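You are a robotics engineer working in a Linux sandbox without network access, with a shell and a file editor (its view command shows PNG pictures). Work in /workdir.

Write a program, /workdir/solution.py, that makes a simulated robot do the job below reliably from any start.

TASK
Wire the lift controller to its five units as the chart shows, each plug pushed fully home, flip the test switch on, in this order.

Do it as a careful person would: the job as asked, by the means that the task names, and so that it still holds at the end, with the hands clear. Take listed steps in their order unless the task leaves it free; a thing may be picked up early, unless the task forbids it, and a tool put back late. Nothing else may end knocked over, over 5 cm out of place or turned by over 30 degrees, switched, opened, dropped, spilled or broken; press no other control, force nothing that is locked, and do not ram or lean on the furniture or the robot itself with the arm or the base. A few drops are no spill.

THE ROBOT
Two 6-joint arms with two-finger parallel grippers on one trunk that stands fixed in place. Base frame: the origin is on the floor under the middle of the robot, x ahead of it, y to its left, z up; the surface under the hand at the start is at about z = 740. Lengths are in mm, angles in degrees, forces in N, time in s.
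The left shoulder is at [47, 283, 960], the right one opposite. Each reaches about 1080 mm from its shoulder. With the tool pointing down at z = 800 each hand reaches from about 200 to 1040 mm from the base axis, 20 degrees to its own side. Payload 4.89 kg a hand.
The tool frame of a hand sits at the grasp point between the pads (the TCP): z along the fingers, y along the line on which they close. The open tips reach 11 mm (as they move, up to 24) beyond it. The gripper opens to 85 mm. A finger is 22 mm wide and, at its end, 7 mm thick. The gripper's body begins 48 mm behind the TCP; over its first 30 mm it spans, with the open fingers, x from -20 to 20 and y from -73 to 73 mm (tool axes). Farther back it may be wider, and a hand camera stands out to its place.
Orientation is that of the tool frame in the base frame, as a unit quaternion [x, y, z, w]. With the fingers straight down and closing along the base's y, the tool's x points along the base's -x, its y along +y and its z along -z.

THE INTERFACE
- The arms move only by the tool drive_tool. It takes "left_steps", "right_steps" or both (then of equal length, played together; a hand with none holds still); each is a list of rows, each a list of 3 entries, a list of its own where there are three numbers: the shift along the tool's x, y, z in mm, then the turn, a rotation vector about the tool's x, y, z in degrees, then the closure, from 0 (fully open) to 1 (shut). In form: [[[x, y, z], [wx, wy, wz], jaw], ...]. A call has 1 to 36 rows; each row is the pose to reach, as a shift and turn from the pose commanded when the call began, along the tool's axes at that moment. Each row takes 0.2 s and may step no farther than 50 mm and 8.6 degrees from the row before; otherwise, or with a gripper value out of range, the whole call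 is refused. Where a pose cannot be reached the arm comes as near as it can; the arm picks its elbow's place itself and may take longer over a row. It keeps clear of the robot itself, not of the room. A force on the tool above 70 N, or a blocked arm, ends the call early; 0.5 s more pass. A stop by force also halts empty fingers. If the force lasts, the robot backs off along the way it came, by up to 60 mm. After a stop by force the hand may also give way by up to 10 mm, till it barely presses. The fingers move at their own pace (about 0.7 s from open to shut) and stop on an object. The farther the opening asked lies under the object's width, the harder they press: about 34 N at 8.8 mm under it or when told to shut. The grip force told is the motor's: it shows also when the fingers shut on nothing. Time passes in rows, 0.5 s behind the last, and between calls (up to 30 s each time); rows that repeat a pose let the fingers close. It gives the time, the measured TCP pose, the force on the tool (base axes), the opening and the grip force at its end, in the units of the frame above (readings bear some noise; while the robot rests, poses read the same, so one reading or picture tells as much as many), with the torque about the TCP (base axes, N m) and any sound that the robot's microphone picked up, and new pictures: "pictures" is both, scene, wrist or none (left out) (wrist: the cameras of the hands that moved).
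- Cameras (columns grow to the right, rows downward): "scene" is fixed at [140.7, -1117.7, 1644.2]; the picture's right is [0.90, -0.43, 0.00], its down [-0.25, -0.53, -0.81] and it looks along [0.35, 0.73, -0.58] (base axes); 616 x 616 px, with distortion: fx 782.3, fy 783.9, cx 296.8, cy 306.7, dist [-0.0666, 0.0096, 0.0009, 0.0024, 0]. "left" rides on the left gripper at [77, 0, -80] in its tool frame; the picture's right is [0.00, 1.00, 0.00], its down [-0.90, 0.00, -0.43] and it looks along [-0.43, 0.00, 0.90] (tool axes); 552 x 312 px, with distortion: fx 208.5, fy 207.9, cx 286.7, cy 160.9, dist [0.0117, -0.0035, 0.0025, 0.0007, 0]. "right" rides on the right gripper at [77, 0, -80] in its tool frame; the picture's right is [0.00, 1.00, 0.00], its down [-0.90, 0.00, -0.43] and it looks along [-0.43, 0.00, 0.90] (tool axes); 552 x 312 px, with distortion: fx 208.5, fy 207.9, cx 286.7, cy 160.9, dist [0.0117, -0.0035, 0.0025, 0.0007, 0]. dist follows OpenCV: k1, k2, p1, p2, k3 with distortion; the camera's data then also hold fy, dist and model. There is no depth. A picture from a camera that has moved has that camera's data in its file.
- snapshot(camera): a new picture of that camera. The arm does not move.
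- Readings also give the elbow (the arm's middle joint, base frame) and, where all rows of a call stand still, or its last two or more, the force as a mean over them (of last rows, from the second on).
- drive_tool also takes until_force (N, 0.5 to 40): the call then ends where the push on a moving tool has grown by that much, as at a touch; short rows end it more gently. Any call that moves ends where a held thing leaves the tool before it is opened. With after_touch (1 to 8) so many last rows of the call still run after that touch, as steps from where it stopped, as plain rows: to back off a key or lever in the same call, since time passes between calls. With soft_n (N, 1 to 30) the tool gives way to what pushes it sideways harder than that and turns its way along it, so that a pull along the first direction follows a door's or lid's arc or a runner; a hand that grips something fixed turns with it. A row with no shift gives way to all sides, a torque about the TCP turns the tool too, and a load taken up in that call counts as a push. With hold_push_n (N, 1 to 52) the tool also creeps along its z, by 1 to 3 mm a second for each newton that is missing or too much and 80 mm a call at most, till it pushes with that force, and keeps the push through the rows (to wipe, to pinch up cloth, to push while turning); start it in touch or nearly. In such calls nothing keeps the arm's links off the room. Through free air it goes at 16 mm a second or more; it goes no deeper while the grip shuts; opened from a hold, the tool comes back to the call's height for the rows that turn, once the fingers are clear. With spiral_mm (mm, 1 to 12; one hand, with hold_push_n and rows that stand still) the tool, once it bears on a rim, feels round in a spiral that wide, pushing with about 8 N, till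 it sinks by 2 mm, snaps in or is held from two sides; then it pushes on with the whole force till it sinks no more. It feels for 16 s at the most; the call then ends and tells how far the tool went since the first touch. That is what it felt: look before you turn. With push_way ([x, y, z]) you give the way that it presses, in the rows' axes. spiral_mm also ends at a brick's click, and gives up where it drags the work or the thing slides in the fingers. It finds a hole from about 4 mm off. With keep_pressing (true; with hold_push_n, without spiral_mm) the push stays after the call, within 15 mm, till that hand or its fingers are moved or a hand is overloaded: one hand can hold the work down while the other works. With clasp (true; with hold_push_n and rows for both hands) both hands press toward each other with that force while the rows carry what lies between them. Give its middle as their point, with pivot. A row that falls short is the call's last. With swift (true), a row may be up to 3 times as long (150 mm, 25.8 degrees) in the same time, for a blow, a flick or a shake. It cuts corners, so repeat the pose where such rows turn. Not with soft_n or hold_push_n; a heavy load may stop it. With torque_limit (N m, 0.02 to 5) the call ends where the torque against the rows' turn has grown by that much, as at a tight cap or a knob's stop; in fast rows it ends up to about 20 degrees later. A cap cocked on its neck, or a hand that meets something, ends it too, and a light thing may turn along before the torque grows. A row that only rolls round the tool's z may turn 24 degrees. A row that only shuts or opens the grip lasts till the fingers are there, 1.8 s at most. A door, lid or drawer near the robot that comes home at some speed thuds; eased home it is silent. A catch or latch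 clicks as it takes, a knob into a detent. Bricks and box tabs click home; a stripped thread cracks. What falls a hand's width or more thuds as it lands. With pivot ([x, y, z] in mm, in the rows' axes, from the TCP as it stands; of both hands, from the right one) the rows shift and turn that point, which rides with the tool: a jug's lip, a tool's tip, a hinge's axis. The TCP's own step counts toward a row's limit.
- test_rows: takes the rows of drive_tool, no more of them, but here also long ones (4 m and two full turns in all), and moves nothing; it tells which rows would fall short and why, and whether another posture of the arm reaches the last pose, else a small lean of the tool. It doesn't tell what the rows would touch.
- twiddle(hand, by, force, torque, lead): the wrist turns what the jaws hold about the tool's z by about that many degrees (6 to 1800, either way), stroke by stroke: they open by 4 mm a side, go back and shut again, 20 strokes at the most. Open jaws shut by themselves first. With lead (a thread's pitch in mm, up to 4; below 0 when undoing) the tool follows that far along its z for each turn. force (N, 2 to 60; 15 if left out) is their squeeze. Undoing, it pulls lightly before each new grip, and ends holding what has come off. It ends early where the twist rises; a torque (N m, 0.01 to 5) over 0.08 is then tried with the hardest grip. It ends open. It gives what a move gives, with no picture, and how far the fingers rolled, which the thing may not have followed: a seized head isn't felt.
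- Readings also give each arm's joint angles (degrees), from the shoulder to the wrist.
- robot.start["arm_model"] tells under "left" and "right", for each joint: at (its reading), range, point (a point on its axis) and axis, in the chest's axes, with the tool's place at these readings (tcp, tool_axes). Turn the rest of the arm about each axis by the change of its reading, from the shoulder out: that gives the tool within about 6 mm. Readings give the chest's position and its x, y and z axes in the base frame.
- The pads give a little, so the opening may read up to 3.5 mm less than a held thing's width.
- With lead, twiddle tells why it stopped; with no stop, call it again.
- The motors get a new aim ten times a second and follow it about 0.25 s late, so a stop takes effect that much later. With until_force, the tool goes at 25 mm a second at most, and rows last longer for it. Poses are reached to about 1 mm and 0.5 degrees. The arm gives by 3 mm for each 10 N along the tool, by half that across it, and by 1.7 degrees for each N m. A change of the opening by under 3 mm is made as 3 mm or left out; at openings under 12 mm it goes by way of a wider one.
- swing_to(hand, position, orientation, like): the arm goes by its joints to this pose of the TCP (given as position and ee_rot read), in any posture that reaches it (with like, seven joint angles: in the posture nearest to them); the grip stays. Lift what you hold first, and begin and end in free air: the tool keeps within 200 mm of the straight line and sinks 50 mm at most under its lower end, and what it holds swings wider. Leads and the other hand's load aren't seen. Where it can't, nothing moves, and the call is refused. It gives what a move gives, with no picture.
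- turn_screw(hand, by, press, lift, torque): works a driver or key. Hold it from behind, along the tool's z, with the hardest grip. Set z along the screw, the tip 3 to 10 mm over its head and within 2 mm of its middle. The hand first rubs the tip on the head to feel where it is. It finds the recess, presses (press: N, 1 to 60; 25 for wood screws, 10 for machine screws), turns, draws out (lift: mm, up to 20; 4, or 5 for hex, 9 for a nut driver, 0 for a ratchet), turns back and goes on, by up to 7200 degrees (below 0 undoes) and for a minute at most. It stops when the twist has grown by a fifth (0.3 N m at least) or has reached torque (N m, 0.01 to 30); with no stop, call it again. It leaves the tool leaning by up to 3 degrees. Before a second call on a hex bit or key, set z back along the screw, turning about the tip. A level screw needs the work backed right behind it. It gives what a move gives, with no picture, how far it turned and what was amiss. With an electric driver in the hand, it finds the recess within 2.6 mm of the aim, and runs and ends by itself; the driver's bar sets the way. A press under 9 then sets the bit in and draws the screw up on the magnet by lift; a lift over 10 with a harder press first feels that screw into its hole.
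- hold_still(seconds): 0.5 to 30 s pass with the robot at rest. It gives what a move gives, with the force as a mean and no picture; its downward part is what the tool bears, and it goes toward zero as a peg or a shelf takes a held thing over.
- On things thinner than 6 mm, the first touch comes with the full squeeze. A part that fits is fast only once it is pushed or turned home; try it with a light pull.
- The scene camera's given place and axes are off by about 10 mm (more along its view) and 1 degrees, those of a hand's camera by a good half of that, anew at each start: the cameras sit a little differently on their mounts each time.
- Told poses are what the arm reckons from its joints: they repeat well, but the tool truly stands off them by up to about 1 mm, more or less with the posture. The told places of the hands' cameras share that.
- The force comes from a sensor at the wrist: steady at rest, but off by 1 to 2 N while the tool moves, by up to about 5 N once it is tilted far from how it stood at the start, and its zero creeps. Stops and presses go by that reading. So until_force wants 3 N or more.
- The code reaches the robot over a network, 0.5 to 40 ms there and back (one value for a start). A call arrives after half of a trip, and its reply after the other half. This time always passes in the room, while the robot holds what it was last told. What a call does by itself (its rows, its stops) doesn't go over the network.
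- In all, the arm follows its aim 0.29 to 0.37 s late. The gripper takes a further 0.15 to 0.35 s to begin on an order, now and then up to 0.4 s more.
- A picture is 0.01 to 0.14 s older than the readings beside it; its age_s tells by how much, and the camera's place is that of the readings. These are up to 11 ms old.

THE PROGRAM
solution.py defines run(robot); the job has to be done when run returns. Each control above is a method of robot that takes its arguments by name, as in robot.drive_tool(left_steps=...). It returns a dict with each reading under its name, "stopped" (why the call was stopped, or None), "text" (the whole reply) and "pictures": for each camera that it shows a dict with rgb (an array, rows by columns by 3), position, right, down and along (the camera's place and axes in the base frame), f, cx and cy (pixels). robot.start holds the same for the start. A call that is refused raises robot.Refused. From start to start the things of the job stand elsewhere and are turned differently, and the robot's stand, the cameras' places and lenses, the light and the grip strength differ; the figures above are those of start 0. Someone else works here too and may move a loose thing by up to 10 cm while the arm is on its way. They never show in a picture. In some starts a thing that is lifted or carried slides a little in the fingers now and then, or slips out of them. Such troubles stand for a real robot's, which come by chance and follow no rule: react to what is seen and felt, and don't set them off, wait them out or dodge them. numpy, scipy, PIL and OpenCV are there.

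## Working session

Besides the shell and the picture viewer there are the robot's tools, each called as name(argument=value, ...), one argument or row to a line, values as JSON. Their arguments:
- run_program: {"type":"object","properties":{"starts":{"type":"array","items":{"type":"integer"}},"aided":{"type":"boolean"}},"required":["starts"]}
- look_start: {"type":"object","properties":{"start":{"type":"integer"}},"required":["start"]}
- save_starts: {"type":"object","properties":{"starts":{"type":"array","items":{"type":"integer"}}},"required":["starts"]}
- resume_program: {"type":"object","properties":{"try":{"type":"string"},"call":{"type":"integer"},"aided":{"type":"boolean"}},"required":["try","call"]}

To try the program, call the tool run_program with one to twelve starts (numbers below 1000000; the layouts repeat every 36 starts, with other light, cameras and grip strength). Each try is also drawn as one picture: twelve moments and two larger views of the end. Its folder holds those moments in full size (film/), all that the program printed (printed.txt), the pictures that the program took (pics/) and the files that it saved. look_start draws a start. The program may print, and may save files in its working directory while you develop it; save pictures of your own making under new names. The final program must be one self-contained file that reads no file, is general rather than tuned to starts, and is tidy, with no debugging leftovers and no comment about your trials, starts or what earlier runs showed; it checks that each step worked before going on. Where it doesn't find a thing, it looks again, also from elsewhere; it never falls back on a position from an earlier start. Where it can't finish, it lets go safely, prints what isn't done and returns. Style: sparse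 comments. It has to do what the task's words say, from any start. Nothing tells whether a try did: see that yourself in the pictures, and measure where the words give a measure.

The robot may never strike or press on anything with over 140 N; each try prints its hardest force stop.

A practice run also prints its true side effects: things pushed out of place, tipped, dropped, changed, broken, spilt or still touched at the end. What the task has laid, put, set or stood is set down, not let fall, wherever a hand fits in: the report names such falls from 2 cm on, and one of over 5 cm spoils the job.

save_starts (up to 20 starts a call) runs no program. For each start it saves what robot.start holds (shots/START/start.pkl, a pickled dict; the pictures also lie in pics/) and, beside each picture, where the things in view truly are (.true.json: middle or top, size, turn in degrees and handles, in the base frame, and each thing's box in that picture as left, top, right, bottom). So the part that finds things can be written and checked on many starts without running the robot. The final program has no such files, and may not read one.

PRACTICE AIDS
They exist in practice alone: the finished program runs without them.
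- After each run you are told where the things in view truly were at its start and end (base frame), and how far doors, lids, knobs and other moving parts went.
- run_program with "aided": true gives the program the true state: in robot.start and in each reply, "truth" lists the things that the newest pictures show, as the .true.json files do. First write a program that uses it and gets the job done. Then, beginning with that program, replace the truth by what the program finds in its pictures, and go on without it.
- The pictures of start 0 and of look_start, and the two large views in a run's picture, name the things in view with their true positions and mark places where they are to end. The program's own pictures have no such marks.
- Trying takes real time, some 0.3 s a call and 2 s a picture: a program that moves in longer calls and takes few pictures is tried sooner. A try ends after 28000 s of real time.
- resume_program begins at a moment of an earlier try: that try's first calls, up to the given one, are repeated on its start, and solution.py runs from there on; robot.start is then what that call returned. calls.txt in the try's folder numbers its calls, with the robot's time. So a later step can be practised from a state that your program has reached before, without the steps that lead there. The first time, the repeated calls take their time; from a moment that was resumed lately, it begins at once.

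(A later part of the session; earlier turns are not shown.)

```bash
cd /workdir && wc -l src/*.py && cat src/70_job.py
```

```text
   48 src/00_head.py
   54 src/10_view.py
  133 src/20_sockets.py
  176 src/30_station.py
  282 src/40_leads.py
   15 src/45_knob.py
  164 src/50_rig.py
  276 src/60_plan.py
  527 src/70_job.py
 1675 total
# ---------------------------------------------------------------- the job

ARM_GIVE = 0.27
SEATING_PUSH, HARDEST_PUSH = 23.0, 44.0
VIEWPOINTS = ((0, -145), (0, -145), (70, -105), (-70, -105), (0, -185), (160, -145), (-160, -145))


class End:
    """A lead's end that has still to go into a socket: its plug if that shows, its place, and the other end's."""

    def __init__(self, socket, plug, point, far):
        self.socket, self.plug, self.point, self.far = socket, plug, point, far


class Job:
    def __init__(self, robot):
        self.rig = Rig(robot)
        self.sockets, self.switched = [], False
        self.station = self.panel = self.planner = self.wood = self.layout = None
        self.lying = []
        self.rest = {s: np.zeros(3) for s in SIDES}

    # ---- getting to know the bench

    def look_from(self, poses):
        self.rig.move({s: [p] for s, p in poses.items()}, settle=1)
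        return [self.rig.view(s) for s in poses]

    def find_row(self):
        """The rough plane of the sockets, the middle of their row, and the views that showed them."""
        for x, y in ((600, 0), (540, 0), (600, 130), (600, -130)):
            views = self.look_from({"left": Pose([x, y + 220, TABLE_Z + 140], 0, 40),
                                    "right": Pose([x, y - 250, TABLE_Z + 140], 0, 40)})
            rows = [row for row in (rough_row(rough_sockets(v)) for v in views) if row is not None]
            if rows and np.ptp(np.vstack(rows)[:, 1]) > 560:
                centre = np.mean([row.mean(0) for row in rows], axis=0)
                panel = Panel(np.vstack([row - row.mean(0) + centre for row in rows]))
                alongs = panel.along(np.vstack(rows))
                return panel, (alongs.min() + alongs.max()) / 2, views
        raise Failed("the row of sockets was not found")

    def find_station(self):
        panel, middle, views = self.find_row()
        for shift in (0, 45, -45):
            for depth, along, height, yaw, pitch in ((-110, 275, 110, -45, 25), (-68, 265, 85, 0, 10),
                                                     (-68, 75, 85, 0, 10), (-110, 95, 110, 45, 25)):
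                views += self.look_from({s: Pose(panel.at(depth, middle + shift + along - back, TABLE_Z + height),
                                                 panel.yaw + yaw, pitch) for s, back in zip(SIDES, (0, 370))})
                if len(views) in (4, 10):
                    panel = in_focus(views[2:], panel)
            points, mounts = survey_sockets(views, panel)
            dbg("sockets", points)  # DEV
            if len(points) == 10:
                self.rig.mounts, self.panel = mounts, Panel(points)
                above = self.look_from(self.survey_poses(self.panel.along(points).mean()))
                self.wood = {v.side: wood_colour(v, self.panel) for v in above}
                self.station = Station(points, views, self.wood)
                self.panel = self.station.panel
                if self.station.units:
                    return
        raise Failed("the controller and its five units were not made out")

    def find_wiring(self):
        for side, depth, along, height, pitch in (("right", -25, -40, 270, 62), ("right", -45, -90, 290, 58),
                                                  ("right", -25, 10, 260, 66), ("left", -45, -10, 290, 60),
                                                  ("right", -90, -40, 300, 62)):
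            self.make_way(side, [self.station.middle + along])
            pose = Pose(self.panel.at(depth, self.station.middle + along, TABLE_Z + height), self.panel.yaw, pitch)
            chart = read_chart(self.look_from({side: pose})[0], self.wood[side])
            dbg("chart", chart)  # DEV
            if chart:
                for number, (colour, name) in enumerate(chart):
                    self.sockets += [Socket(f"port {number + 1}", colour, self.station.ports[number]),
                                     Socket(name, colour, self.station.units[name])]
                self.planner = Planner(self.rig, self.station, self.sockets)
                keep("setup", points=[s.point for s in self.sockets], mounts=self.rig.mounts, wood=self.wood, station=vars(self.station)["boxes"])  # DEV
                return
        raise Failed("the chart could not be read")

    # ---- moving and looking

    def survey_poses(self, middle, depth=-145):
        return {s: Pose(self.panel.at(depth, middle + offset, TABLE_Z + 274), self.panel.yaw, -5)
                for s, offset in zip(SIDES, (220, -220))}

    def make_way(self, side, alongs):
        """Take the other hand well clear of the places along the row where this one will work."""
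        other, sign = ("right", -1) if side == "left" else ("left", 1)
        edge = max(sign * a for a in alongs) + 340
        if sign * self.panel.along(self.rig.pose(other).position) < edge:
            self.rig.move({other: [Pose(self.panel.at(-230, sign * max(edge, 250), TABLE_Z + 290), self.panel.yaw)]})

    def travel(self, side, goal, floor=TRAVEL_Z, **options):
        route = self.planner.route(self.rig.pose(side), goal, self.rig.gap(side), floor)
        return self.rig.move({side: route}, **options)

    def sight(self, side):
        return Sight(self.rig.view(side), self.wood[side], self.station, self.planner.seated_boxes())

    def survey(self, shift, depth):
        poses = self.survey_poses(self.station.middle + shift, depth)
        for side in sorted(SIDES, key=lambda s: self.rig.pose(s).position[2]):
            if np.linalg.norm(self.rig.pose(side).position - poses[side].position) > 5:
                self.rig.asked_gap[side] = WORK_GAP
                self.travel(side, poses[side], settle=1)
        middle = self.station.middle
        self.layout = Layout([self.sight(s) for s in SIDES], self.panel, (-400, 140), (middle - 680, middle + 680))
        self.planner.edge = min(self.planner.edge, self.layout.edge)
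        self.lying = []
        for colour in filter(self.open_sockets, LEAD_COLOURS):
            plugs = [p for p in self.layout.plugs(colour) if self.station.clearance(p.at([0, COLLAR])).min() > 0]
            self.lying += plugs[:len(self.open_sockets(colour))]
        dbg("survey", *[f"\n      {p.colour} {p.middle} {bearing(p.axis):.0f} s={p.score:.2f}" for p in self.lying])  # DEV
        keep("survey", lying=[vars(p) for p in self.lying], filled=[s.filled for s in self.sockets])  # DEV

    def close_up(self, side, point):
        depth, along = self.panel.depth(point), self.panel.along(point)
        return Layout([self.sight(side)], self.panel, (depth - 120, depth + 120), (along - 120, along + 120))

    def open_sockets(self, colour):
        """The sockets that a lead still has to go into, from left to right."""
        return sorted((s for s in self.sockets if s.colour == colour and not s.filled),
                      key=lambda s: -self.panel.along(s.point))

    # ---- choosing what to do next

    def loose_ends(self, colour):
        sockets, layout = self.open_sockets(colour), self.layout
        ends = [(p, p.at(TAIL)) for p in self.lying if p.colour == colour]
        anchor = self.planner.anchor(colour)
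        root = None if anchor is None else anchor - 50 * self.panel.way
        if len(ends) < len(sockets) and not layout.masks[colour].any():
            return []
        while len(ends) < len(sockets):
            start = ends[0][1] if ends else root if root is not None else layout.longest_piece(colour)
            ends.append((None, layout.trace(colour, start)[-1]))
        ends.sort(key=lambda e: -self.panel.along(e[1]))
        return [End(s, plug, point, ends[1 - k][1] if root is None else root)
                for k, (s, (plug, point)) in enumerate(zip(sockets, ends))]

    def choose(self):
        """Ends that lie near the units come first; those that would slacken a lead at the table's edge come last."""
        ends = [e for c in LEAD_COLOURS if self.open_sockets(c) for e in self.loose_ends(c)]
        options = []
        for end in ends:
            socket = end.socket
            grasp = end.plug and self.planner.plug_grasp(self.layout, end.plug, socket, self.lying)
            depth = self.panel.depth(end.point)
            slack = np.linalg.norm(end.point - end.far) - np.linalg.norm(socket.point - end.far)
            brink = 1 + beyond(self.panel.depth(end.far), self.planner.edge + 65, 999) / 10
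            cost = -depth / 150 + 0.6 * socket.failures + brink * np.clip(slack - 40, 0, 150) / 70
            cost += grasp.cost + socket.blocked if grasp else 1.0 if depth > -70 else 3.0
            if grasp and grasp.firm:
                ahead = [e.point - socket.point for e in ends if e is not end]
                cost += 3 * any(abs(v @ self.panel.left) < 85 and v @ self.panel.way > -115 for v in ahead)
            options.append((cost, end, grasp))
            dbg("  option", socket.name, socket.colour, cost, grasp and f"{grasp.side} firm={grasp.firm} {grasp.cost:.2f} {grasp.pose.angles()} {grasp.gap}")  # DEV
        for _, end, grasp in sorted(options, key=lambda o: o[0]):
            if not grasp or end.socket.blocked:
                path = self.layout.trace(end.socket.colour, end.point, end.far)
                hanging = end.plug is None and self.panel.depth(end.point) < self.planner.edge + 15
                grasp = self.planner.tow(self.layout, end.socket.colour, path, self.lying, hanging) or grasp
            if grasp:
                return end, grasp
        return None

    # ---- handling

    def pull(self, side):
        """The force that things put on a hand."""
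        return self.rig.force(side) - self.rest[side]

    def hover(self, side, pose, gap):
        self.rig.asked_gap[side] = gap
        self.travel(side, pose.shifted(45 * UP), settle=1)
        if np.linalg.norm(self.pull(side)) < 3:
            self.rest[side] = self.rig.force(side)

    def lower(self, side, pose):
        """Go down to a pose by feel; gives how far above it something stopped the hand."""
        if not (self.rig.move({side: [pose.shifted(8 * UP)]}, stride=5, until_force=5)
                and self.rig.move({side: [pose]}, stride=2, until_force=4)):
            self.rig.move({side: [pose.shifted(max(self.rig.pose(side).position[2] - pose.position[2] + 0.5, 0) * UP)]})
        return self.rig.pose(side).position[2] - pose.position[2]

    def give_way(self, side):
        """Follow a cord that pulls at the hand until it is slack."""
        for _ in range(6):
            pull = self.pull(side) * [1, 1, 0]
            goal = self.rig.pose(side).shifted(14 * unit(pull))
            if np.linalg.norm(pull) < 2.5 or self.planner.clearance(goal, hand_outline(self.rig.gap(side))) < 3:
                return
            dbg("! giving way", pull)  # DEV
            self.rig.move({side: [goal]}, stride=7, settle=1)

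    def let_go(self, side, gap=WORK_GAP, lift=48):
        """Open the fingers and rise by feel; then spread them, which frees a cord caught at a knuckle."""
        top = self.rig.pose(side).position[2] + lift
        for attempt in range(8):
            self.rig.grip(side, gap)
            here = self.rig.pose(side)
            risen = self.rig.move({side: [here.shifted((top - here.position[2]) * UP)]}, stride=16, settle=1,
                                  until_force=6 + attempt)
            free = risen and np.linalg.norm(self.pull(side)) < 2.5
            if not free:
                self.give_way(side)
            here = self.rig.pose(side)
            if here.position[2] > SOCKET_Z + 30 and self.planner.clearance(here, hand_outline(WIDE_GAP)) > 3:
                gap = WIDE_GAP
            if free:
                break
            top = min(top + 30, TABLE_Z + 250)
        self.rig.grip(side, gap)

    def haul(self, side, route):
        """Take a held lead through poses, for as long as it follows with a moderate pull."""
        steps = steps_through([self.rig.pose(side)] + route, 20)
        for _ in range(5):
            if self.rig.move({side: steps}, stride=21, settle=1, until_force=7):
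                return True
            dbg("! tension", self.pull(side))  # DEV
            if np.linalg.norm(self.pull(side)) > 8 or self.rig.gap(side) < 1:
                break
            here = self.rig.pose(side)
            nearest = np.argmin([np.linalg.norm(p.position - here.position) + abs(p.yaw - here.yaw) for p in steps])
            steps = steps[min(nearest + 1, len(steps) - 1):]
        return False

    def set_down(self, side, height, gap):
        here = self.rig.pose(side)
        self.lower(side, here.shifted((height - here.position[2]) * UP))
        self.let_go(side, gap, lift=110)

    def tow(self, colour, grasp):
        """Take a lead by its cord, and draw it up and over to where its plug will lie in the open."""
        side, pose, goal = grasp.side, grasp.pose, grasp.route[-1]
        self.make_way(side, self.panel.along([p.position for p in [pose] + grasp.route]))
        for _ in range(2):
            self.hover(side, pose, grasp.gap)
            offsets, across = np.arange(-22, 22.1, 0.5), heading(pose.yaw + 90)
            strip = grid(pose.world([0, 0, FINGER_TIP - CORD_RADIUS]), heading(pose.yaw), across, np.arange(-8, 9, 2), offsets)
            sight = self.sight(side)
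            profile = ndimage.uniform_filter1d(sight.view.sample(strip, sight.shares[colour]).mean(0), 9)
            offset = offsets[np.argmax(profile - np.abs(offsets) / 80)]
            dbg("tow", colour, pose.position, pose.angles(), "->", goal.position, goal.angles(), profile.max(), offset)  # DEV
            pose = pose.shifted(offset * across)
            if profile.max() < 0.3 or self.planner.clearance(pose, hand_outline(grasp.gap)) < 2:
                return
            if abs(offset) < 5:
                break
        if self.lower(side, pose) > 2.5 or not 2 < self.rig.grip(side, 0) < 11:
            dbg("  no cord", self.rig.gap(side))  # DEV
            self.let_go(side, grasp.gap, lift=80)
            return
        if not self.haul(side, [pose.shifted(20 * UP)] + grasp.route):
            self.give_way(side)
        self.set_down(side, goal.position[2] - 21, grasp.gap)

    def take(self, socket, plug, grasp):
        """Look closely and close the fingers on a plug: its Hold (None on failure) and the grasp used."""
        side = grasp.side
        for _ in range(3):
            self.hover(side, grasp.pose, grasp.gap)
            layout = self.close_up(side, plug.middle)
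            near = sorted(layout.plugs(plug.colour, 0.55), key=lambda p: np.linalg.norm(p.middle - plug.middle))
            dbg("close-up", [(p.middle, round(bearing(p.axis)), round(p.score, 2)) for p in near])  # DEV
            if not near or np.linalg.norm(near[0].middle - plug.middle) > 25:
                return None, grasp
            others = [p for p in self.lying if p.colour != plug.colour]
            plug, before = near[0], grasp.pose
            keep("closeup", plug=vars(plug))  # DEV
            grasp = self.planner.plug_grasp(layout, plug, socket, others, (side,))
            if grasp is None:
                return None, None
            if np.linalg.norm(grasp.pose.position - before.position) < 12 and abs(grasp.pose.yaw - before.yaw) < 15:
                break
        self.rig.asked_gap[side] = grasp.gap
        self.rig.move({side: [grasp.pose.shifted(30 * UP)]}, stride=16, settle=2)
        short = self.lower(side, grasp.pose)
        pose = self.rig.pose(side)
        hold = Hold(pose.local(plug.middle), pose.pitch)
        dbg("lowered", short, hold.middle, hold.bite(), pose.angles())  # DEV
        if short < 7:
            self.rig.grip(side, 0)
        dbg("gripped", self.rig.gap(side), self.rig.reading[side + "_grasp_force"])  # DEV
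        if not self.holding(side):
            self.let_go(side, grasp.gap, lift=80)
            return None, grasp
        return hold, grasp

    def holding(self, side):
        return 2 * PLUG_RADIUS - 2.5 < self.rig.gap(side) < 2 * PLUG_RADIUS + 1.2

    def slip(self, side, colour, hold):
        """How far ahead of its Hold a plug shows in the fingers, or None."""
        pose = self.rig.pose(side)
        ahead = barrel_end(self.rig.view(side), self.wood[side], Plug(colour, pose.world(hold.middle), pose.axes @ hold.axis))
        dbg("in hand", ahead)  # DEV
        keep("inspect", side=side, colour=colour, prior=dict(vars(hold)), ahead=ahead, pose=vars(pose))  # DEV
        return ahead

    def carry(self, side, goal):
        """Bring a held plug to a pose, out of the units' way; False if it is held back or lost."""
        here = self.rig.pose(side)
        out = here.shifted(max(CARRY_Z - here.position[2], 0) * UP
                           - beyond(self.panel.depth(here.position), -999, -70) * self.panel.way)
        first = [here.shifted(15 * UP)] if here.position[2] < SOCKET_Z else []
        arrived = self.haul(side, first + [out] + self.planner.route(out, goal, 2 * PLUG_RADIUS, CARRY_Z))
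        dbg("carried", arrived, self.rig.gap(side), self.pull(side))  # DEV
        return arrived and self.holding(side)

    def lay_down(self, side, colour, hold, far):
        if not self.holding(side):
            self.let_go(side)
            return
        pose = self.planner.clear_spot(self.layout, colour, side, hold, self.rig.pose(side).world(hold.middle), far)
        dbg("lay down", pose.position, pose.angles())  # DEV
        self.make_way(side, [self.panel.along(pose.position)])
        if not self.carry(side, pose.shifted(25 * UP)):
            self.give_way(side)
        self.set_down(side, pose.position[2], WORK_GAP)

    # ---- at the sockets

    def pin_depth(self, side, socket, hold):
        return TIP + (self.rig.pose(side).world(hold.middle) - socket.point) @ self.panel.way

    def press(self, side, socket, hold, limit):
        """Push straight on, up to `limit` or till the plug has snapped in and bears; gives how far it went in touch."""
        way, touch = self.panel.way, np.inf
        deepest = max(PIN + 4, self.pin_depth(side, socket, hold) + 6)
        trace = []  # DEV
        for _ in range(18):
            push, depth = -self.pull(side) @ way, self.pin_depth(side, socket, hold)
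            touch = min(touch, depth) if push > 3 else touch
            if self.rig.heard("snap"):
                socket.snapped, limit, deepest = True, SEATING_PUSH, depth + 3
                trace.append("snap")  # DEV
            trace.append(f"{depth:.1f}:{push:.0f}")  # DEV
            if push > limit or depth > deepest:
                break
            self.rig.nudge(side, np.clip((limit + 2 - push) * ARM_GIVE, 1, 4 if push < 3 else 2) * way, rows=2, hold=1)
        dbg("pressed", socket.name, *trace, self.pull(side))  # DEV
        socket.pushed_hard = push > 28
        self.rig.nudge(side, -max(push - 3, 0) * ARM_GIVE * way, rows=2)
        return depth - touch

    def push_in(self, side, socket, hold):
        """Push a held plug home, feeling for the hole if its pin meets the face."""
        way = self.panel.way
        front = hold.pose(socket.point - (TIP + 3) * way, self.panel.yaw)
        self.rig.move({side: [front.shifted(-8 * way + 6 * UP), front]}, stride=12, settle=1, until_force=7)
        if self.press(side, socket, hold, 15) < 0.6 and not socket.snapped:
            face = self.pin_depth(side, socket, hold)
            self.rig.move({side: [front]}, settle=1)
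            self.rig.nudge(side, np.zeros(3), hold=2, hold_push_n=14, spiral_mm=6,
                           push_way=[float(v) for v in way @ self.rig.pose(side).axes])
            dbg("! spiral", face, self.rig.pose(side).position - front.position)  # DEV
            if self.pin_depth(side, socket, hold) < face + 1.5:
                self.rig.nudge(side, -7 * way, rows=2)
                return
        if not socket.snapped:
            self.press(side, socket, hold, HARDEST_PUSH)

    def look_at(self, side, socket):
        """Note whether a socket's plug is home, partly in, or not there."""
        view, wood, way = self.rig.view(side), self.wood[side], self.panel.way
        home = Plug(socket.colour, socket.point - COLLAR * way, way)
        ahead = barrel_end(view, wood, home)
        there = ahead is not None and 1 - PIN < ahead < 4 and shows_plug(view, wood, Plug(home.colour, home.at(ahead), way))
        dbg("seated?", socket.name, ahead, there)  # DEV
        socket.filled = there and (socket.snapped and ahead > -3.5 or socket.pushed_hard and ahead > -1.3)
        socket.short_by = max(-ahead, 1.0) if there and not socket.filled else None
        if not socket.filled:
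            socket.snapped = socket.pushed_hard = False

    def inspect(self, sockets):
        for socket in sorted(sockets, key=lambda s: self.panel.along(s.point)):
            side, hold = self.planner.at_socket(socket)
            self.make_way(side, [self.panel.along(socket.point)])
            self.hover(side, hold.pose(socket.point - COLLAR * self.panel.way, self.panel.yaw).shifted(5 * UP), WORK_GAP)
            self.look_at(side, socket)
            socket.inspected = True

    def finish(self, side, socket, hold, far):
        """Let go of a plug that is in its socket; take back one that is not."""
        if not socket.snapped and self.holding(side):
            self.look_at(side, socket)
            if not socket.filled and (socket.short_by is None or socket.failures % 2):
                socket.short_by = None
                self.rig.move({side: [self.rig.pose(side).shifted(-25 * self.panel.way)]}, stride=8)
                self.lay_down(side, socket.colour, hold, far)
                return
        self.let_go(side)
        self.look_at(side, socket)

    def plug_in(self, end, grasp):
        side, socket, colour = grasp.side, end.socket, end.socket.colour
        self.make_way(side, self.panel.along([end.plug.middle, socket.point]))
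        hold, grasp = self.take(socket, end.plug, grasp)
        socket.blocked, socket.inspected = hold is None, False
        if hold is None:
            return
        stand = socket.point - (TIP + 25) * self.panel.way + 36 * UP
        self.slip(side, colour, hold)  # DEV
        if grasp.firm and hold.bite() > 1.5 and self.carry(side, hold.pose(stand, self.panel.yaw)):
            ahead = self.slip(side, colour, hold)
            if ahead is not None and abs(ahead) < 3.5:
                hold.middle += ahead * hold.axis
                self.push_in(side, socket, hold)
                self.finish(side, socket, hold, end.far)
                return
        self.lay_down(side, colour, hold, end.far)

    def press_home(self, socket):
        """Take a plug that stands partly in its socket and push it the rest of the way."""
        side, hold = self.planner.at_socket(socket)
        pose = hold.pose(socket.point - (COLLAR + socket.short_by) * self.panel.way, self.panel.yaw)
        self.make_way(side, [self.panel.along(socket.point)])
        self.hover(side, pose, WORK_GAP)
        if self.lower(side, pose) < 3 and self.rig.grip(side, 0) and self.holding(side):
            self.press(side, socket, hold, HARDEST_PUSH)
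        other = next(s for s in self.sockets if s.colour == socket.colour and s is not socket)
        self.finish(side, socket, hold, other.point)

    def advance(self, idle):
        """One step of the wiring; `idle` counts the steps since a plug last went in."""
        self.rig.heard("snap")
        socket = next((s for s in self.sockets if s.short_by), None)
        if socket:
            dbg("=== doing", socket.name, socket.colour, "press home")  # DEV
            self.press_home(socket)
        else:
            self.survey(*VIEWPOINTS[idle % len(VIEWPOINTS)])
            choice = self.choose()
            if choice is None:
                dbg("=== doing nothing")  # DEV
                for socket in self.sockets:
                    socket.failures += not socket.filled
                return
            end, grasp = choice
            socket = end.socket
            dbg("=== doing", socket.name, socket.colour, grasp.side, "tow" if grasp.route else "plug")  # DEV
            if end.plug is None and socket.failures and not socket.inspected:
                self.inspect(self.open_sockets(socket.colour))
            elif grasp.route:
                self.tow(socket.colour, grasp)
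                socket.blocked = False
            else:
                self.plug_in(end, grasp)
        socket.failures += not socket.filled

    def wire(self):
        idle = 0
        for _ in range(80):
            filled = sum(s.filled for s in self.sockets)
            self.advance(idle)
            idle = 0 if sum(s.filled for s in self.sockets) > filled else idle + 1
            if self.rig.heard("pop") or all(s.filled for s in self.sockets):
                dbg("=== doing inspection")  # DEV
                self.inspect([s for s in self.sockets if s.filled])
            if all(s.filled for s in self.sockets):
                return
            if idle > 25:
                break
            if DEV.clock > 1500: break  # DEV
        raise Failed("some plugs could not be brought home")

    # ---- the test switch

    def switch_on(self):
        pivot = self.panel.at(50, self.station.middle - 75, BOX_TOP + 25)
        off, on = self.panel.yaw + 45, self.panel.yaw - 45
        side, pitch = self.planner.at_switch(pivot, (off, self.panel.yaw, on))
        self.make_way(side, [self.panel.along(pivot)])
        self.rig.asked_gap[side], angle = 32, off
        for height in (27, 27, 40, 22, 27, 50):
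            self.travel(side, on_knob(pivot, angle, pitch).shifted(height * UP), settle=1)
            seen = find_pointer(self.rig.view(side), self.wood[side], self.panel, pivot)
            if seen is None:
                continue
            self.switched = abs(seen - on) < 12
            if self.switched:
                return
            angle = off if abs(seen - off) < 12 else seen
            self.rig.move({side: [on_knob(pivot, angle, pitch).shifted(20 * UP)]})
            if self.lower(side, on_knob(pivot, angle, pitch)) < 5 and 6 < self.rig.grip(side, 0) < 16:
                turn = [on_knob(pivot, yaw, pitch) for yaw in np.linspace(angle, on - 3, 15)[1:]]
                self.rig.move({side: turn}, settle=1, torque_limit=0.6)
                dbg("turned", self.rig.pose(side).angles(), self.rig.reading[side + "_torque"])  # DEV
                angle = on
            self.let_go(side, 32)
        raise Failed("the test switch was not seen to be on")

    def stand_clear(self):
        """Put down whatever a hand holds, and take both hands away."""
        if self.planner is None:
            return
        poses = self.survey_poses(self.station.middle, -200)
        for side in sorted(SIDES, key=lambda s: self.rig.pose(s).position[2]):
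            if self.rig.asked_gap[side] == 0:
                self.set_down(side, TABLE_Z + FINGER_TIP + 2, WORK_GAP)
            self.travel(side, poses[side])

    def report(self):
        if not self.sockets:
            print("Not done: the wiring.")
        for socket in self.sockets:
            if not socket.filled:
                print(f"Not done: the {socket.colour} plug in {socket.name}.")
        print("All five leads are in and the test switch is on." if self.switched else "Not done: the test switch.")


def run(robot):
    robot = DEV(robot)  # DEV
    job = Job(robot)
    try:
        job.find_station()
        job.find_wiring()
        job.wire()
        job.switch_on()
    except (Failed, robot.Refused) as error:
        print("Stopped:", error)
    job.stand_clear()
    job.report()
    dbg("END", [s.name for s in job.sockets if not s.filled], job.switched)  # DEV
    for s in SIDES: job.rig.view(s)  # DEV
```

```bash
cd /workdir && cat src/00_head.py src/50_rig.py
```

```text
"""Wire the lift controller to its five units as the chart shows, then turn the test switch on."""
import itertools

import cv2
import numpy as np
from scipy import ndimage
from scipy.optimize import least_squares, linear_sum_assignment
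from scipy.sparse import coo_matrix
from scipy.sparse.csgraph import dijkstra
from scipy.spatial.transform import Rotation

SIDES = ("left", "right")
UP = np.array([0.0, 0.0, 1.0])
TABLE_Z = 740.0
SOCKET_Z = TABLE_Z + 45.0


class Failed(Exception):
    """The job cannot be taken further."""


def heading(yaw):
    return np.array([np.cos(np.radians(yaw)), np.sin(np.radians(yaw)), 0.0])


def bearing(v):
    return float(np.degrees(np.arctan2(v[1], v[0])))


def wrap(angle):
    return (angle + 180.0) % 360.0 - 180.0


def unit(v):
    return v / max(np.linalg.norm(v), 1e-9)


def peaks(score, floor, size):
    """Rows and columns of the local maxima above a floor, best first."""
    top = (score >= cv2.dilate(score, np.ones((size, size), np.uint8))) & (score > floor)
    cells = np.argwhere(top)
    kept = []
    for cell in cells[np.argsort(-score[top])][:400]:
        if not kept or np.abs(np.array(kept) - cell).max(1).min() > size // 2:
            kept.append(cell)
    return kept


# ---------------------------------------------------------------- arms

FULL_GAP = 85.2
FINGERS_DOWN = Rotation.from_quat([0, 1, 0, 0])


class Pose:
    """A hand's pose. Level, its camera lies behind `yaw`; pitch leans the fingers ahead, roll leans them left."""

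    def __init__(self, position, yaw=0.0, pitch=0.0, roll=0.0):
        self.position = np.array(position, float)
        self.yaw, self.pitch, self.roll = float(yaw), float(pitch), float(roll)
        self.axes = (Rotation.from_euler("ZXY", [yaw, roll, -pitch], degrees=True) * FINGERS_DOWN).as_matrix()

    @classmethod
    def placing(cls, local, point, yaw, pitch=0.0, roll=0.0):
        """The pose that puts a point of the tool frame on a point in space."""
        pose = cls(np.zeros(3), yaw, pitch, roll)
        pose.position = np.asarray(point, float) - pose.axes @ local
        return pose

    def angles(self):
        return np.array([self.yaw, self.pitch, self.roll])

    def shifted(self, by):
        return Pose(self.position + by, *self.angles())

    def toward(self, other, share):
        return Pose(self.position + share * (other.position - self.position),
                    *(self.angles() + share * (other.angles() - self.angles())))

    def world(self, local):
        return self.position + np.asarray(local) @ self.axes.T

    def local(self, point):
        return (np.asarray(point) - self.position) @ self.axes


def steps_through(poses, stride=48.0, turn=7.5):
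    """Evenly spaced poses from the first (left out) through the others."""
    out = []
    for a, b in zip(poses, poses[1:]):
        count = max(np.linalg.norm(b.position - a.position) / stride, np.linalg.norm(b.angles() - a.angles()) / turn)
        count = max(int(np.ceil(count)), 1)
        out += [a.toward(b, k / count) for k in range(1, count + 1)]
    return out


class Reach:
    """Inverse kinematics from the robot's own arm model, to tell which poses an arm can take."""

    def __init__(self, start, side):
        model = start["arm_model"][side]
        used = [k for k, axis in enumerate(model["axis"]) if np.linalg.norm(axis) > 0.5]
        chest = np.array(start["chest axes"], float)
        self.joint_axes = np.array([unit(np.array(model["axis"][k], float)) for k in used]) @ chest
        self.joint_points = np.array(model["point"], float)[used] @ chest + start["chest position"]
        self.limits = np.array(model["range"], float)[used] - np.array(model["at"], float)[used, None]
        self.tcp = np.array(start[side + "_position"], float)
        self.tool = Rotation.from_quat(start[side + "_ee_rot"]).as_matrix()
        self.yaw = bearing(-self.tool[:, 0])

    def forward(self, joints):
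        turn, shift, axes, points = np.eye(3), np.zeros(3), [], []
        for axis, point, angle in zip(self.joint_axes, self.joint_points, joints):
            axes.append(turn @ axis)
            points.append(turn @ point + shift)
            step = cv2.Rodrigues(axis * angle)[0]
            turn, shift = turn @ step, shift + turn @ (point - step @ point)
        return turn @ self.tcp + shift, turn @ self.tool, np.array(axes), np.array(points)

    def margin(self, pose):
        """Degrees to the nearest joint limit at a pose; below 0 out of reach."""
        joints = np.zeros(len(self.joint_axes))
        joints[-1] = np.radians(pose.yaw - self.yaw) * self.joint_axes[-1, 2]
        for _ in range(25):
            tcp, tool, axes, points = self.forward(joints)
            miss = np.concatenate([(pose.position - tcp) / 400, cv2.Rodrigues(pose.axes @ tool.T)[0].ravel()])
            if np.abs(miss).max() < 1e-3:
                joints = np.degrees(joints)
                return float(min((joints - self.limits[:, 0]).min(), (self.limits[:, 1] - joints).min()))
            slope = np.hstack([np.cross(axes, tcp - points) / 400, axes]).T
            step = np.linalg.solve(slope.T @ slope + 1e-3 * np.eye(len(joints)), slope.T @ miss)
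            joints += step / max(1.0, np.abs(step).max() / 0.4)
        return -1.0


class Rig:
    """Both arms: moves to poses in the base frame, readings and pictures."""

    def __init__(self, robot):
        self.robot = robot
        self.reading = robot.start
        self.reach = {s: Reach(robot.start, s) for s in SIDES}
        self.mounts = {s: np.zeros(6) for s in SIDES}
        self.asked_gap = {s: float(robot.start[s + "_finger_gap"]) for s in SIDES}
        self.sounds = []

    def pose(self, side):
        turn = Rotation.from_quat(self.reading[side + "_ee_rot"]) * FINGERS_DOWN.inv()
        yaw, roll, pitch = turn.as_euler("ZXY", degrees=True)
        joints = self.reading[side + "_joint angles"]
        wound = (joints[-1] - joints[0]) * np.sign(self.reach[side].joint_axes[-1, 2])
        return Pose(self.reading[side + "_position"], wound + wrap(yaw - wound), -pitch, roll)

    def gap(self, side):
        return float(self.reading[side + "_finger_gap"])

    def force(self, side):
        return np.array(self.reading[side + "_wrist_force"], float)

    def view(self, side):
        return View(side, self.robot.snapshot(camera=side)["pictures"][side], self.mounts[side])

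    def drive(self, rows, **options):
        """One call; rows are (shift, turn) for each hand. True unless it was stopped."""
        steps = {s + "_steps": [[[float(v) for v in shift], [float(v) for v in turn],
                                 float(np.clip(1 - self.asked_gap[s] / FULL_GAP, 0, 1))] for shift, turn in r]
                 for s, r in rows.items()}
        self.reading = self.robot.drive_tool(**steps, **options)
        self.sounds += [line for line in self.reading["text"].splitlines() if line.startswith("heard")]
        return not self.reading["stopped"]

    def heard(self, sound):
        """Whether a sound has been heard since it was last asked for."""
        before, self.sounds = self.sounds, [line.replace(sound, "") for line in self.sounds]
        return before != self.sounds

    def rows_through(self, side, poses):
        """The rows for as many of the poses as one call can take."""
        here = self.pose(side)
        rows = np.array([(here.local(p.position), Rotation.from_matrix(here.axes.T @ p.axes).as_rotvec(degrees=True))
                         for p in poses[:36]])
        too_far = (np.linalg.norm(np.diff(rows, axis=0, prepend=0), axis=2) > [49.9, 8.5]).any(1)
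        return rows[:np.argmax(too_far)] if too_far.any() else rows

    def move(self, paths, stride=48.0, settle=0, **options):
        """Take each hand through its list of poses. True unless the move was stopped or fell far short."""
        plans = {s: steps_through([self.pose(s)] + list(p), stride) for s, p in paths.items()}
        left = max(len(p) for p in plans.values()) + settle
        plans = {s: p + p[-1:] * (left - len(p)) for s, p in plans.items()}
        while True:
            rows = {s: self.rows_through(s, p[-left:]) for s, p in plans.items()}
            count = min(len(r) for r in rows.values())
            if count < min(left, 2) or not self.drive({s: r[:count] for s, r in rows.items()}, **options):
                return False
            if count == left:
                return True
            left -= count - 1

    def nudge(self, side, shift, rows=1, hold=0, **options):
        """Shift a hand from its commanded pose, which under load is not the measured one."""
        local = np.asarray(shift, float) @ self.pose(side).axes
        return self.drive({side: [(local * min(k, rows) / rows, np.zeros(3)) for k in range(1, rows + hold + 1)]},
                          **options)

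    def grip(self, side, gap):
        self.asked_gap[side] = gap
        self.nudge(side, np.zeros(3))
        if gap == 0 and self.reading[side + "_grasp_force"] < 15:
            self.nudge(side, np.zeros(3), hold=2)
        return self.gap(side)
```

```bash
cd /workdir && grep -n -E "=== doing|pressed|spiral|seated|in hand|gripped|lowered|sockets" runs/018_start28/log.txt | cut -c1-260 | head -150
```

```text
1:[5 13s] sockets [[ 815.67  445.58  785.03]
43:[10 32s] === doing JOYSTICK purple left plug
46:[14 42s] lowered -0.06 [-0.81  0.   19.32] 4.68 [84.34 13.43 -0.23]
47:[15 43s] gripped 14.8 43.3
48:[15 43s] in hand -1.0
50:[16 49s] in hand -0.8
52:[25 61s] pressed JOYSTICK -3.2:-0 0.6:1 3.1:5 3.8:8 5.6:10 snap 7.6:10 8.9:13 8.8:18 8.9:24 [-24.4  -2.4   3. ]
53:[29 68s] seated? JOYSTICK -0.2 True
82:[30 70s] === doing BEACON orange left plug
85:[34 79s] lowered 0.2 [-1.24  0.   21.51] 2.49 [88.37  8.02 -9.24]
86:[35 80s] gripped 14.8 43.3
87:[35 80s] in hand 0.8
89:[36 86s] in hand 1.2
91:[47 101s] pressed BEACON -2.9:1 0.2:2 2.9:6 3.9:9 5.3:13 5.6:14 7.7:11 snap 9.2:11 9.6:15 9.5:22 9.6:26 [-25.7  -2.2   4.8]
92:[51 108s] seated? BEACON -0.8 True
118:[52 110s] === doing STOP red right plug
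121:[56 119s] lowered -0.14 [-1.01  0.   17.28] 6.72 [-92.28   3.08  -0.26]
122:[57 120s] gripped 14.8 43.0
123:[57 120s] in hand -0.0
125:[58 133s] in hand -0.2
127:[68 146s] pressed STOP -2.9:0 1.4:0 3.6:4 4.8:6 5.8:10 7.9:10 snap 9.6:11 10.4:16 10.4:21 10.4:25 [-24.7  -3.    5.1]
128:[72 153s] seated? STOP 0.4 True
149:[73 156s] === doing port 2 blue left plug
152:[78 166s] lowered 0.06 [-0.49  0.   17.45] 6.55 [91.38  3.16  0.21]
153:[79 167s] gripped 14.8 42.5
154:[79 167s] in hand -1.0
156:[80 182s] in hand 0.4
157:[86 191s] pressed port 2 -3.2:0 1.2:1 2.9:6 4.4:9 4.8:13 5.3:15 [-15.2  -1.    3.1]
159:[93 199s] pressed port 2 5.3:6 5.2:10 5.6:16 6.5:21 snap 9.9:16 10.3:20 10.3:25 [-24.5   0.6   4. ]
160:[97 206s] seated? port 2 -0.0 True
180:[99 210s] === doing port 3 orange right plug
183:[104 220s] lowered 0.87 [-1.06  0.   21.58] 2.42 [-79.51   2.88   9.1 ]
184:[105 221s] gripped 14.8 42.6
185:[105 221s] in hand 2.0
187:[106 236s] in hand 1.6
188:[113 246s] pressed port 3 -3.3:0 1.0:0 3.8:5 4.4:6 5.7:12 6.0:13 6.6:15 [-15.3  -5.    1.8]
190:[119 253s] pressed port 3 6.6:6 6.7:12 8.4:12 snap 9.8:13 10.3:16 10.4:25 [-24.6  -9.8   3.1]
191:[123 260s] seated? port 3 -0.0 True
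208:[125 265s] === doing TILT blue right plug
211:[129 274s] lowered -0.14 [-0.48  0.   17.26] 6.74 [-79.77   3.35   0.11]
212:[130 275s] gripped 14.8 43.2
213:[130 275s] in hand -0.0
215:[131 285s] in hand -0.2
217:[140 297s] pressed TILT -2.6:-0 1.2:1 3.9:5 5.3:8 6.9:10 snap 8.5:9 10.1:13 10.1:17 10.0:24 [-24.   -6.5   3.8]
218:[144 304s] seated? TILT 0.2 True
232:[145 306s] === doing HORN green right plug
235:[150 315s] lowered 7.86 [-0.85  0.   25.27] -1.27 [-82.14   2.9   -0.36]
236:[150 315s] gripped 22.4 1.5
250:[154 325s] === doing port 5 green left plug
253:[159 336s] lowered 0.26 [-0.91  0.   17.67] 6.33 [89.59  3.   -0.07]
254:[160 337s] gripped 14.8 43.0
255:[160 337s] in hand -0.2
277:[173 381s] === doing port 4 red left plug
280:[178 393s] lowered -0.34 [-1.46  0.   17.11] 6.89 [97.05  3.16 -0.11]
281:[179 394s] gripped 14.8 42.7
282:[179 394s] in hand -0.4
284:[180 407s] in hand -0.0
285:[186 415s] pressed port 4 -3.6:0 0.5:1 2.2:7 3.4:10 4.2:14 4.3:15 [-15.5  -0.4   1.6]
287:[192 422s] pressed port 4 4.3:6 4.4:12 4.7:18 5.2:21 snap 9.4:15 9.3:23 [-23.3  -0.3   3.3]
288:[196 429s] seated? port 4 0.2 True
299:[198 434s] === doing port 5 green left plug
302:[204 448s] lowered 2.96 [-0.72  0.   20.35] 3.65 [140.74   2.6    0.2 ]
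303:[205 449s] gripped 14.8 43.1
304:[205 449s] in hand 0.4
306:[206 460s] in hand 1.6
307:[212 468s] pressed port 5 -3.5:-0 0.8:-0 5.1:-0 6.4:9 6.4:12 6.5:16 [-16.3   1.3   3.2]
309:[215 479s] ! spiral 6.61 [10.58  0.84  2.35]
310:[216 480s] seated? port 5 -8.2 True
323:[225 509s] === doing port 1 purple left plug
326:[231 520s] lowered 3.86 [-0.69  0.   21.26] 2.74 [-83.1    3.01   0.06]
327:[232 522s] gripped 14.8 42.4
328:[232 522s] in hand 0.2
347:[244 559s] === doing HORN green right tow
359:[256 592s] === doing HORN green right plug
362:[260 599s] lowered -0.24 [-0.96  0.   17.16] 6.84 [-53.39   2.67  -0.2 ]
363:[261 601s] gripped 14.8 42.9
364:[261 601s] in hand -0.8
366:[262 610s] in hand -0.6
367:[267 618s] pressed HORN -3.2:-0 0.9:1 2.8:6 4.3:10 5.1:15 [-15.2  -3.2   2.2]
369:[274 626s] pressed HORN 5.1:4 5.0:11 5.3:17 5.6:20 6.4:23 snap 10.3:18 10.3:24 [-24.3  -4.4   4.3]
370:[278 633s] seated? HORN -0.0 True
378:[280 636s] === doing port 5 green left plug
381:[286 646s] lowered -0.24 [-1.76  0.   17.2 ] 6.8 [5.73 2.64 0.1 ]
382:[287 648s] gripped 14.8 43.0
383:[287 648s] in hand -0.6
385:[288 660s] in hand -1.0
386:[295 670s] pressed port 5 -3.5:-0 0.7:1 2.7:6 3.8:8 5.2:13 5.6:15 5.7:16 [-15.7   0.5   1.8]
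388:[302 678s] pressed port 5 5.7:6 5.8:12 7.7:13 snap 9.4:13 9.4:19 9.4:22 9.5:26 [-26.4   2.3   4. ]
389:[306 684s] seated? port 5 -0.0 True
394:[308 689s] === doing port 1 purple left tow
400:[322 727s] === doing port 1 purple left plug
403:[327 735s] lowered 0.66 [-0.34  0.   18.05] 5.95 [12.28  3.2  -0.23]
404:[328 737s] gripped 14.8 42.7
405:[328 737s] in hand 0.6
407:[329 743s] in hand 0.6
408:[335 752s] pressed port 1 -3.3:-0 1.0:0 5.2:0 6.8:7 6.9:13 7.2:17 [-16.9   0.9   5.7]
410:[338 764s] ! spiral 7.24 [10.88  0.23  1.63]
411:[339 764s] seated? port 1 -7.8 True
412:[342 770s] seated? port 1 None False
417:[344 774s] === doing port 1 purple left plug
420:[349 783s] lowered -0.13 [-0.87  0.   20.46] 3.54 [22.56  3.03 -8.91]
421:[350 784s] gripped 14.8 42.8
422:[350 784s] in hand 0.8
424:[351 789s] in hand 0.4
425:[357 797s] pressed port 1 -3.6:0 1.0:0 5.1:1 6.8:7 6.9:13 7.0:16 [-16.4   0.3   6.3]
427:[360 809s] ! spiral 7.0 [10.57  0.63  1.95]
428:[361 810s] seated? port 1 -7.6 True
435:[371 840s] === doing port 1 purple left plug
438:[376 849s] lowered 0.26 [-1.26  0.   17.69] 6.31 [-71.03   3.01   0.32]
439:[377 851s] gripped 14.8 42.7
440:[377 851s] in hand -0.4
442:[378 863s] in hand 0.4
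443:[384 872s] pressed port 1 -3.6:-1 0.5:-0 4.4:-0 6.6:9 6.7:14 6.6:17 [-17.   -0.8   6.4]
445:[387 884s] ! spiral 6.63 [10.41  0.63  2.43]
446:[388 886s] seated? port 1 -7.0 True
447:[391 891s] seated? port 1 None False
452:[393 895s] === doing port 1 purple left plug
455:[398 904s] lowered 0.47 [-1.02  0.   21.13] 2.87 [22.8   3.12 -8.94]
456:[399 905s] gripped 14.8 43.0
457:[399 905s] in hand -0.0
459:[400 910s] in hand -0.4
460:[406 919s] pressed port 1 -3.0:0 1.2:1 4.5:0 6.5:9 6.5:15 6.5:17 [-17.2   1.2   7.5]
462:[409 930s] ! spiral 6.58 [ 9.59 -0.37  1.89]
463:[410 931s] seated? port 1 -7.8 True
470:[419 955s] === doing port 1 purple left plug
473:[424 964s] lowered 0.06 [-0.87  0.   17.47] 6.53 [13.2   3.07 -0.36]
474:[425 966s] gripped 14.8 43.4
475:[425 966s] in hand 0.2
477:[426 973s] in hand -0.0
478:[431 980s] pressed port 1 -3.1:0 1.1:0 5.3:1 5.7:9 5.6:16 [-16.    0.7   5.9]
480:[434 992s] ! spiral 5.63 [10.73  0.13  3.34]
481:[435 994s] seated? port 1 -6.4 True
482:[438 999s] seated? port 1 None False
487:[440 1002s] === doing port 1 purple left plug
490:[444 1009s] lowered 0.87 [-0.71  0.   21.49] 2.51 [25.61  3.26 -8.98]
491:[445 1010s] gripped 14.8 42.8
492:[445 1010s] in hand 1.0
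494:[446 1015s] in hand 0.6
495:[452 1023s] pressed port 1 -3.1:0 0.9:0 5.2:0 7.5:6 7.5:14 7.6:16 [-16.    0.1   6.3]
497:[455 1034s] ! spiral 7.58 [11.35 -0.77  1.41]
498:[456 1035s] seated? port 1 -7.8 True
505:[465 1064s] === doing port 1 purple left plug
508:[470 1073s] lowered 0.06 [-1.02  0.   17.48] 6.52 [-70.53   2.99   0.15]
509:[471 1074s] gripped 14.8 42.9
510:[471 1074s] in hand -0.6
512:[472 1086s] in hand 0.4
513:[478 1095s] pressed port 1 -3.3:-1 0.7:-1 4.8:0 6.8:7 6.8:14 6.9:17 [-17.2   0.5   6.8]
515:[481 1106s] ! spiral 6.89 [ 9.96 -0.87  2.23]
516:[482 1107s] seated? port 1 -7.6 True
517:[485 1112s] seated? port 1 None False
```

```bash
cd /workdir && ls; ls runs/018_start28; cat calls.py; cat final_truth.py
```

```text
allpics.py
base.py
brief.py
build.py
callno.py
calls.py
dev.py
devhook.py
edit.py
exp.py
exp2.py
exp3.py
exp4.py
exp5.py
exp6.py
final_truth.py
lite.py
mkcharts.py
mkexp.py
mkres.py
odd.sh
pics
pics.py
pics2.py
runs
shots
solution.py
src
start0
t1.py
t10.py
t11.py
t12.py
t13.py
t14.py
t15.py
t16.py
t17.py
t18.py
t19.py
t2.py
t20.py
t21.py
t22.py
t23.py
t24.py
t25.py
t26.py
t27.py
t3.py
t4.py
t5.py
t6.py
t7.py
t8.py
t9.py
tmp
tools.py
verdict.py
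calls.txt
film
film.png
log.txt
pics
printed.txt
rec.pkl
solution.py
from dev import *
import sys
load(globals())
R=records(sys.argv[1]); a,b=int(sys.argv[2]),int(sys.argv[3])
for r in R:
    if r['kind']=='call' and r['name']=='drive_tool' and a<=r['n']<=b:
        rep=r['reply']
        for s in SIDES:
            if s+'_steps' in r['args']:
                yaw,roll,pitch=(Rotation.from_quat(rep[s+'_ee_rot'])*FINGERS_DOWN.inv()).as_euler('ZXY',degrees=True)
                print(r['n'],'%.0fs'%rep['clock'],s,len(r['args'][s+'_steps']),{k:v for k,v in r['args'].items() if 'steps' not in k},np.array(rep[s+'_position']),'%.0f %.0f %.0f'%(yaw,-pitch,roll),np.array(rep[s+'_wrist_force']),rep[s+'_finger_gap'],(rep['stopped'] or '')[:150])
"""last seen true place of the plug at each socket"""
from dev import *
import sys
ys=np.array([90,345,45,-285,0,215,-45,-375,-90,-195]); cols='purple blue orange red green'.split()
for d in sorted(glob.glob(f'runs/{sys.argv[1]}*')):
    T=[]
    with open(d+'/rec.pkl','rb') as f:
        while True:
            try: r=pickle.load(f)
            except EOFError: break
            if r['kind']=='call' and r['reply'].get('pictures'): T.append((r['n'],things(r['reply'])))
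    sw=[t for n,L in T for t in L if t['name']=='test switch']; X=sw[0]['pivot'][0]-50; Y=sw[0]['pivot'][1]+75; H={}
    for n,L in T:
        for t in L:
            if 'plug' in t['name']:
                c=np.array(t['centre']); k=int(np.argmin(abs(ys+Y-c[1])))
                if abs(c[0]-X+18)<8 and abs(c[2]-785)<4 and abs(ys[k]+Y-c[1])<4 and t['name'].startswith(cols[k//2]): H[k]=(c[0]-X+16,T[-1][0]-n)
    print(d[5:],len(H),'worst short',min(v[0] for v in H.values()),'oldest sighting (calls before end)',max(v[1] for v in H.values()),'switch',sw[-1]['now'])
```

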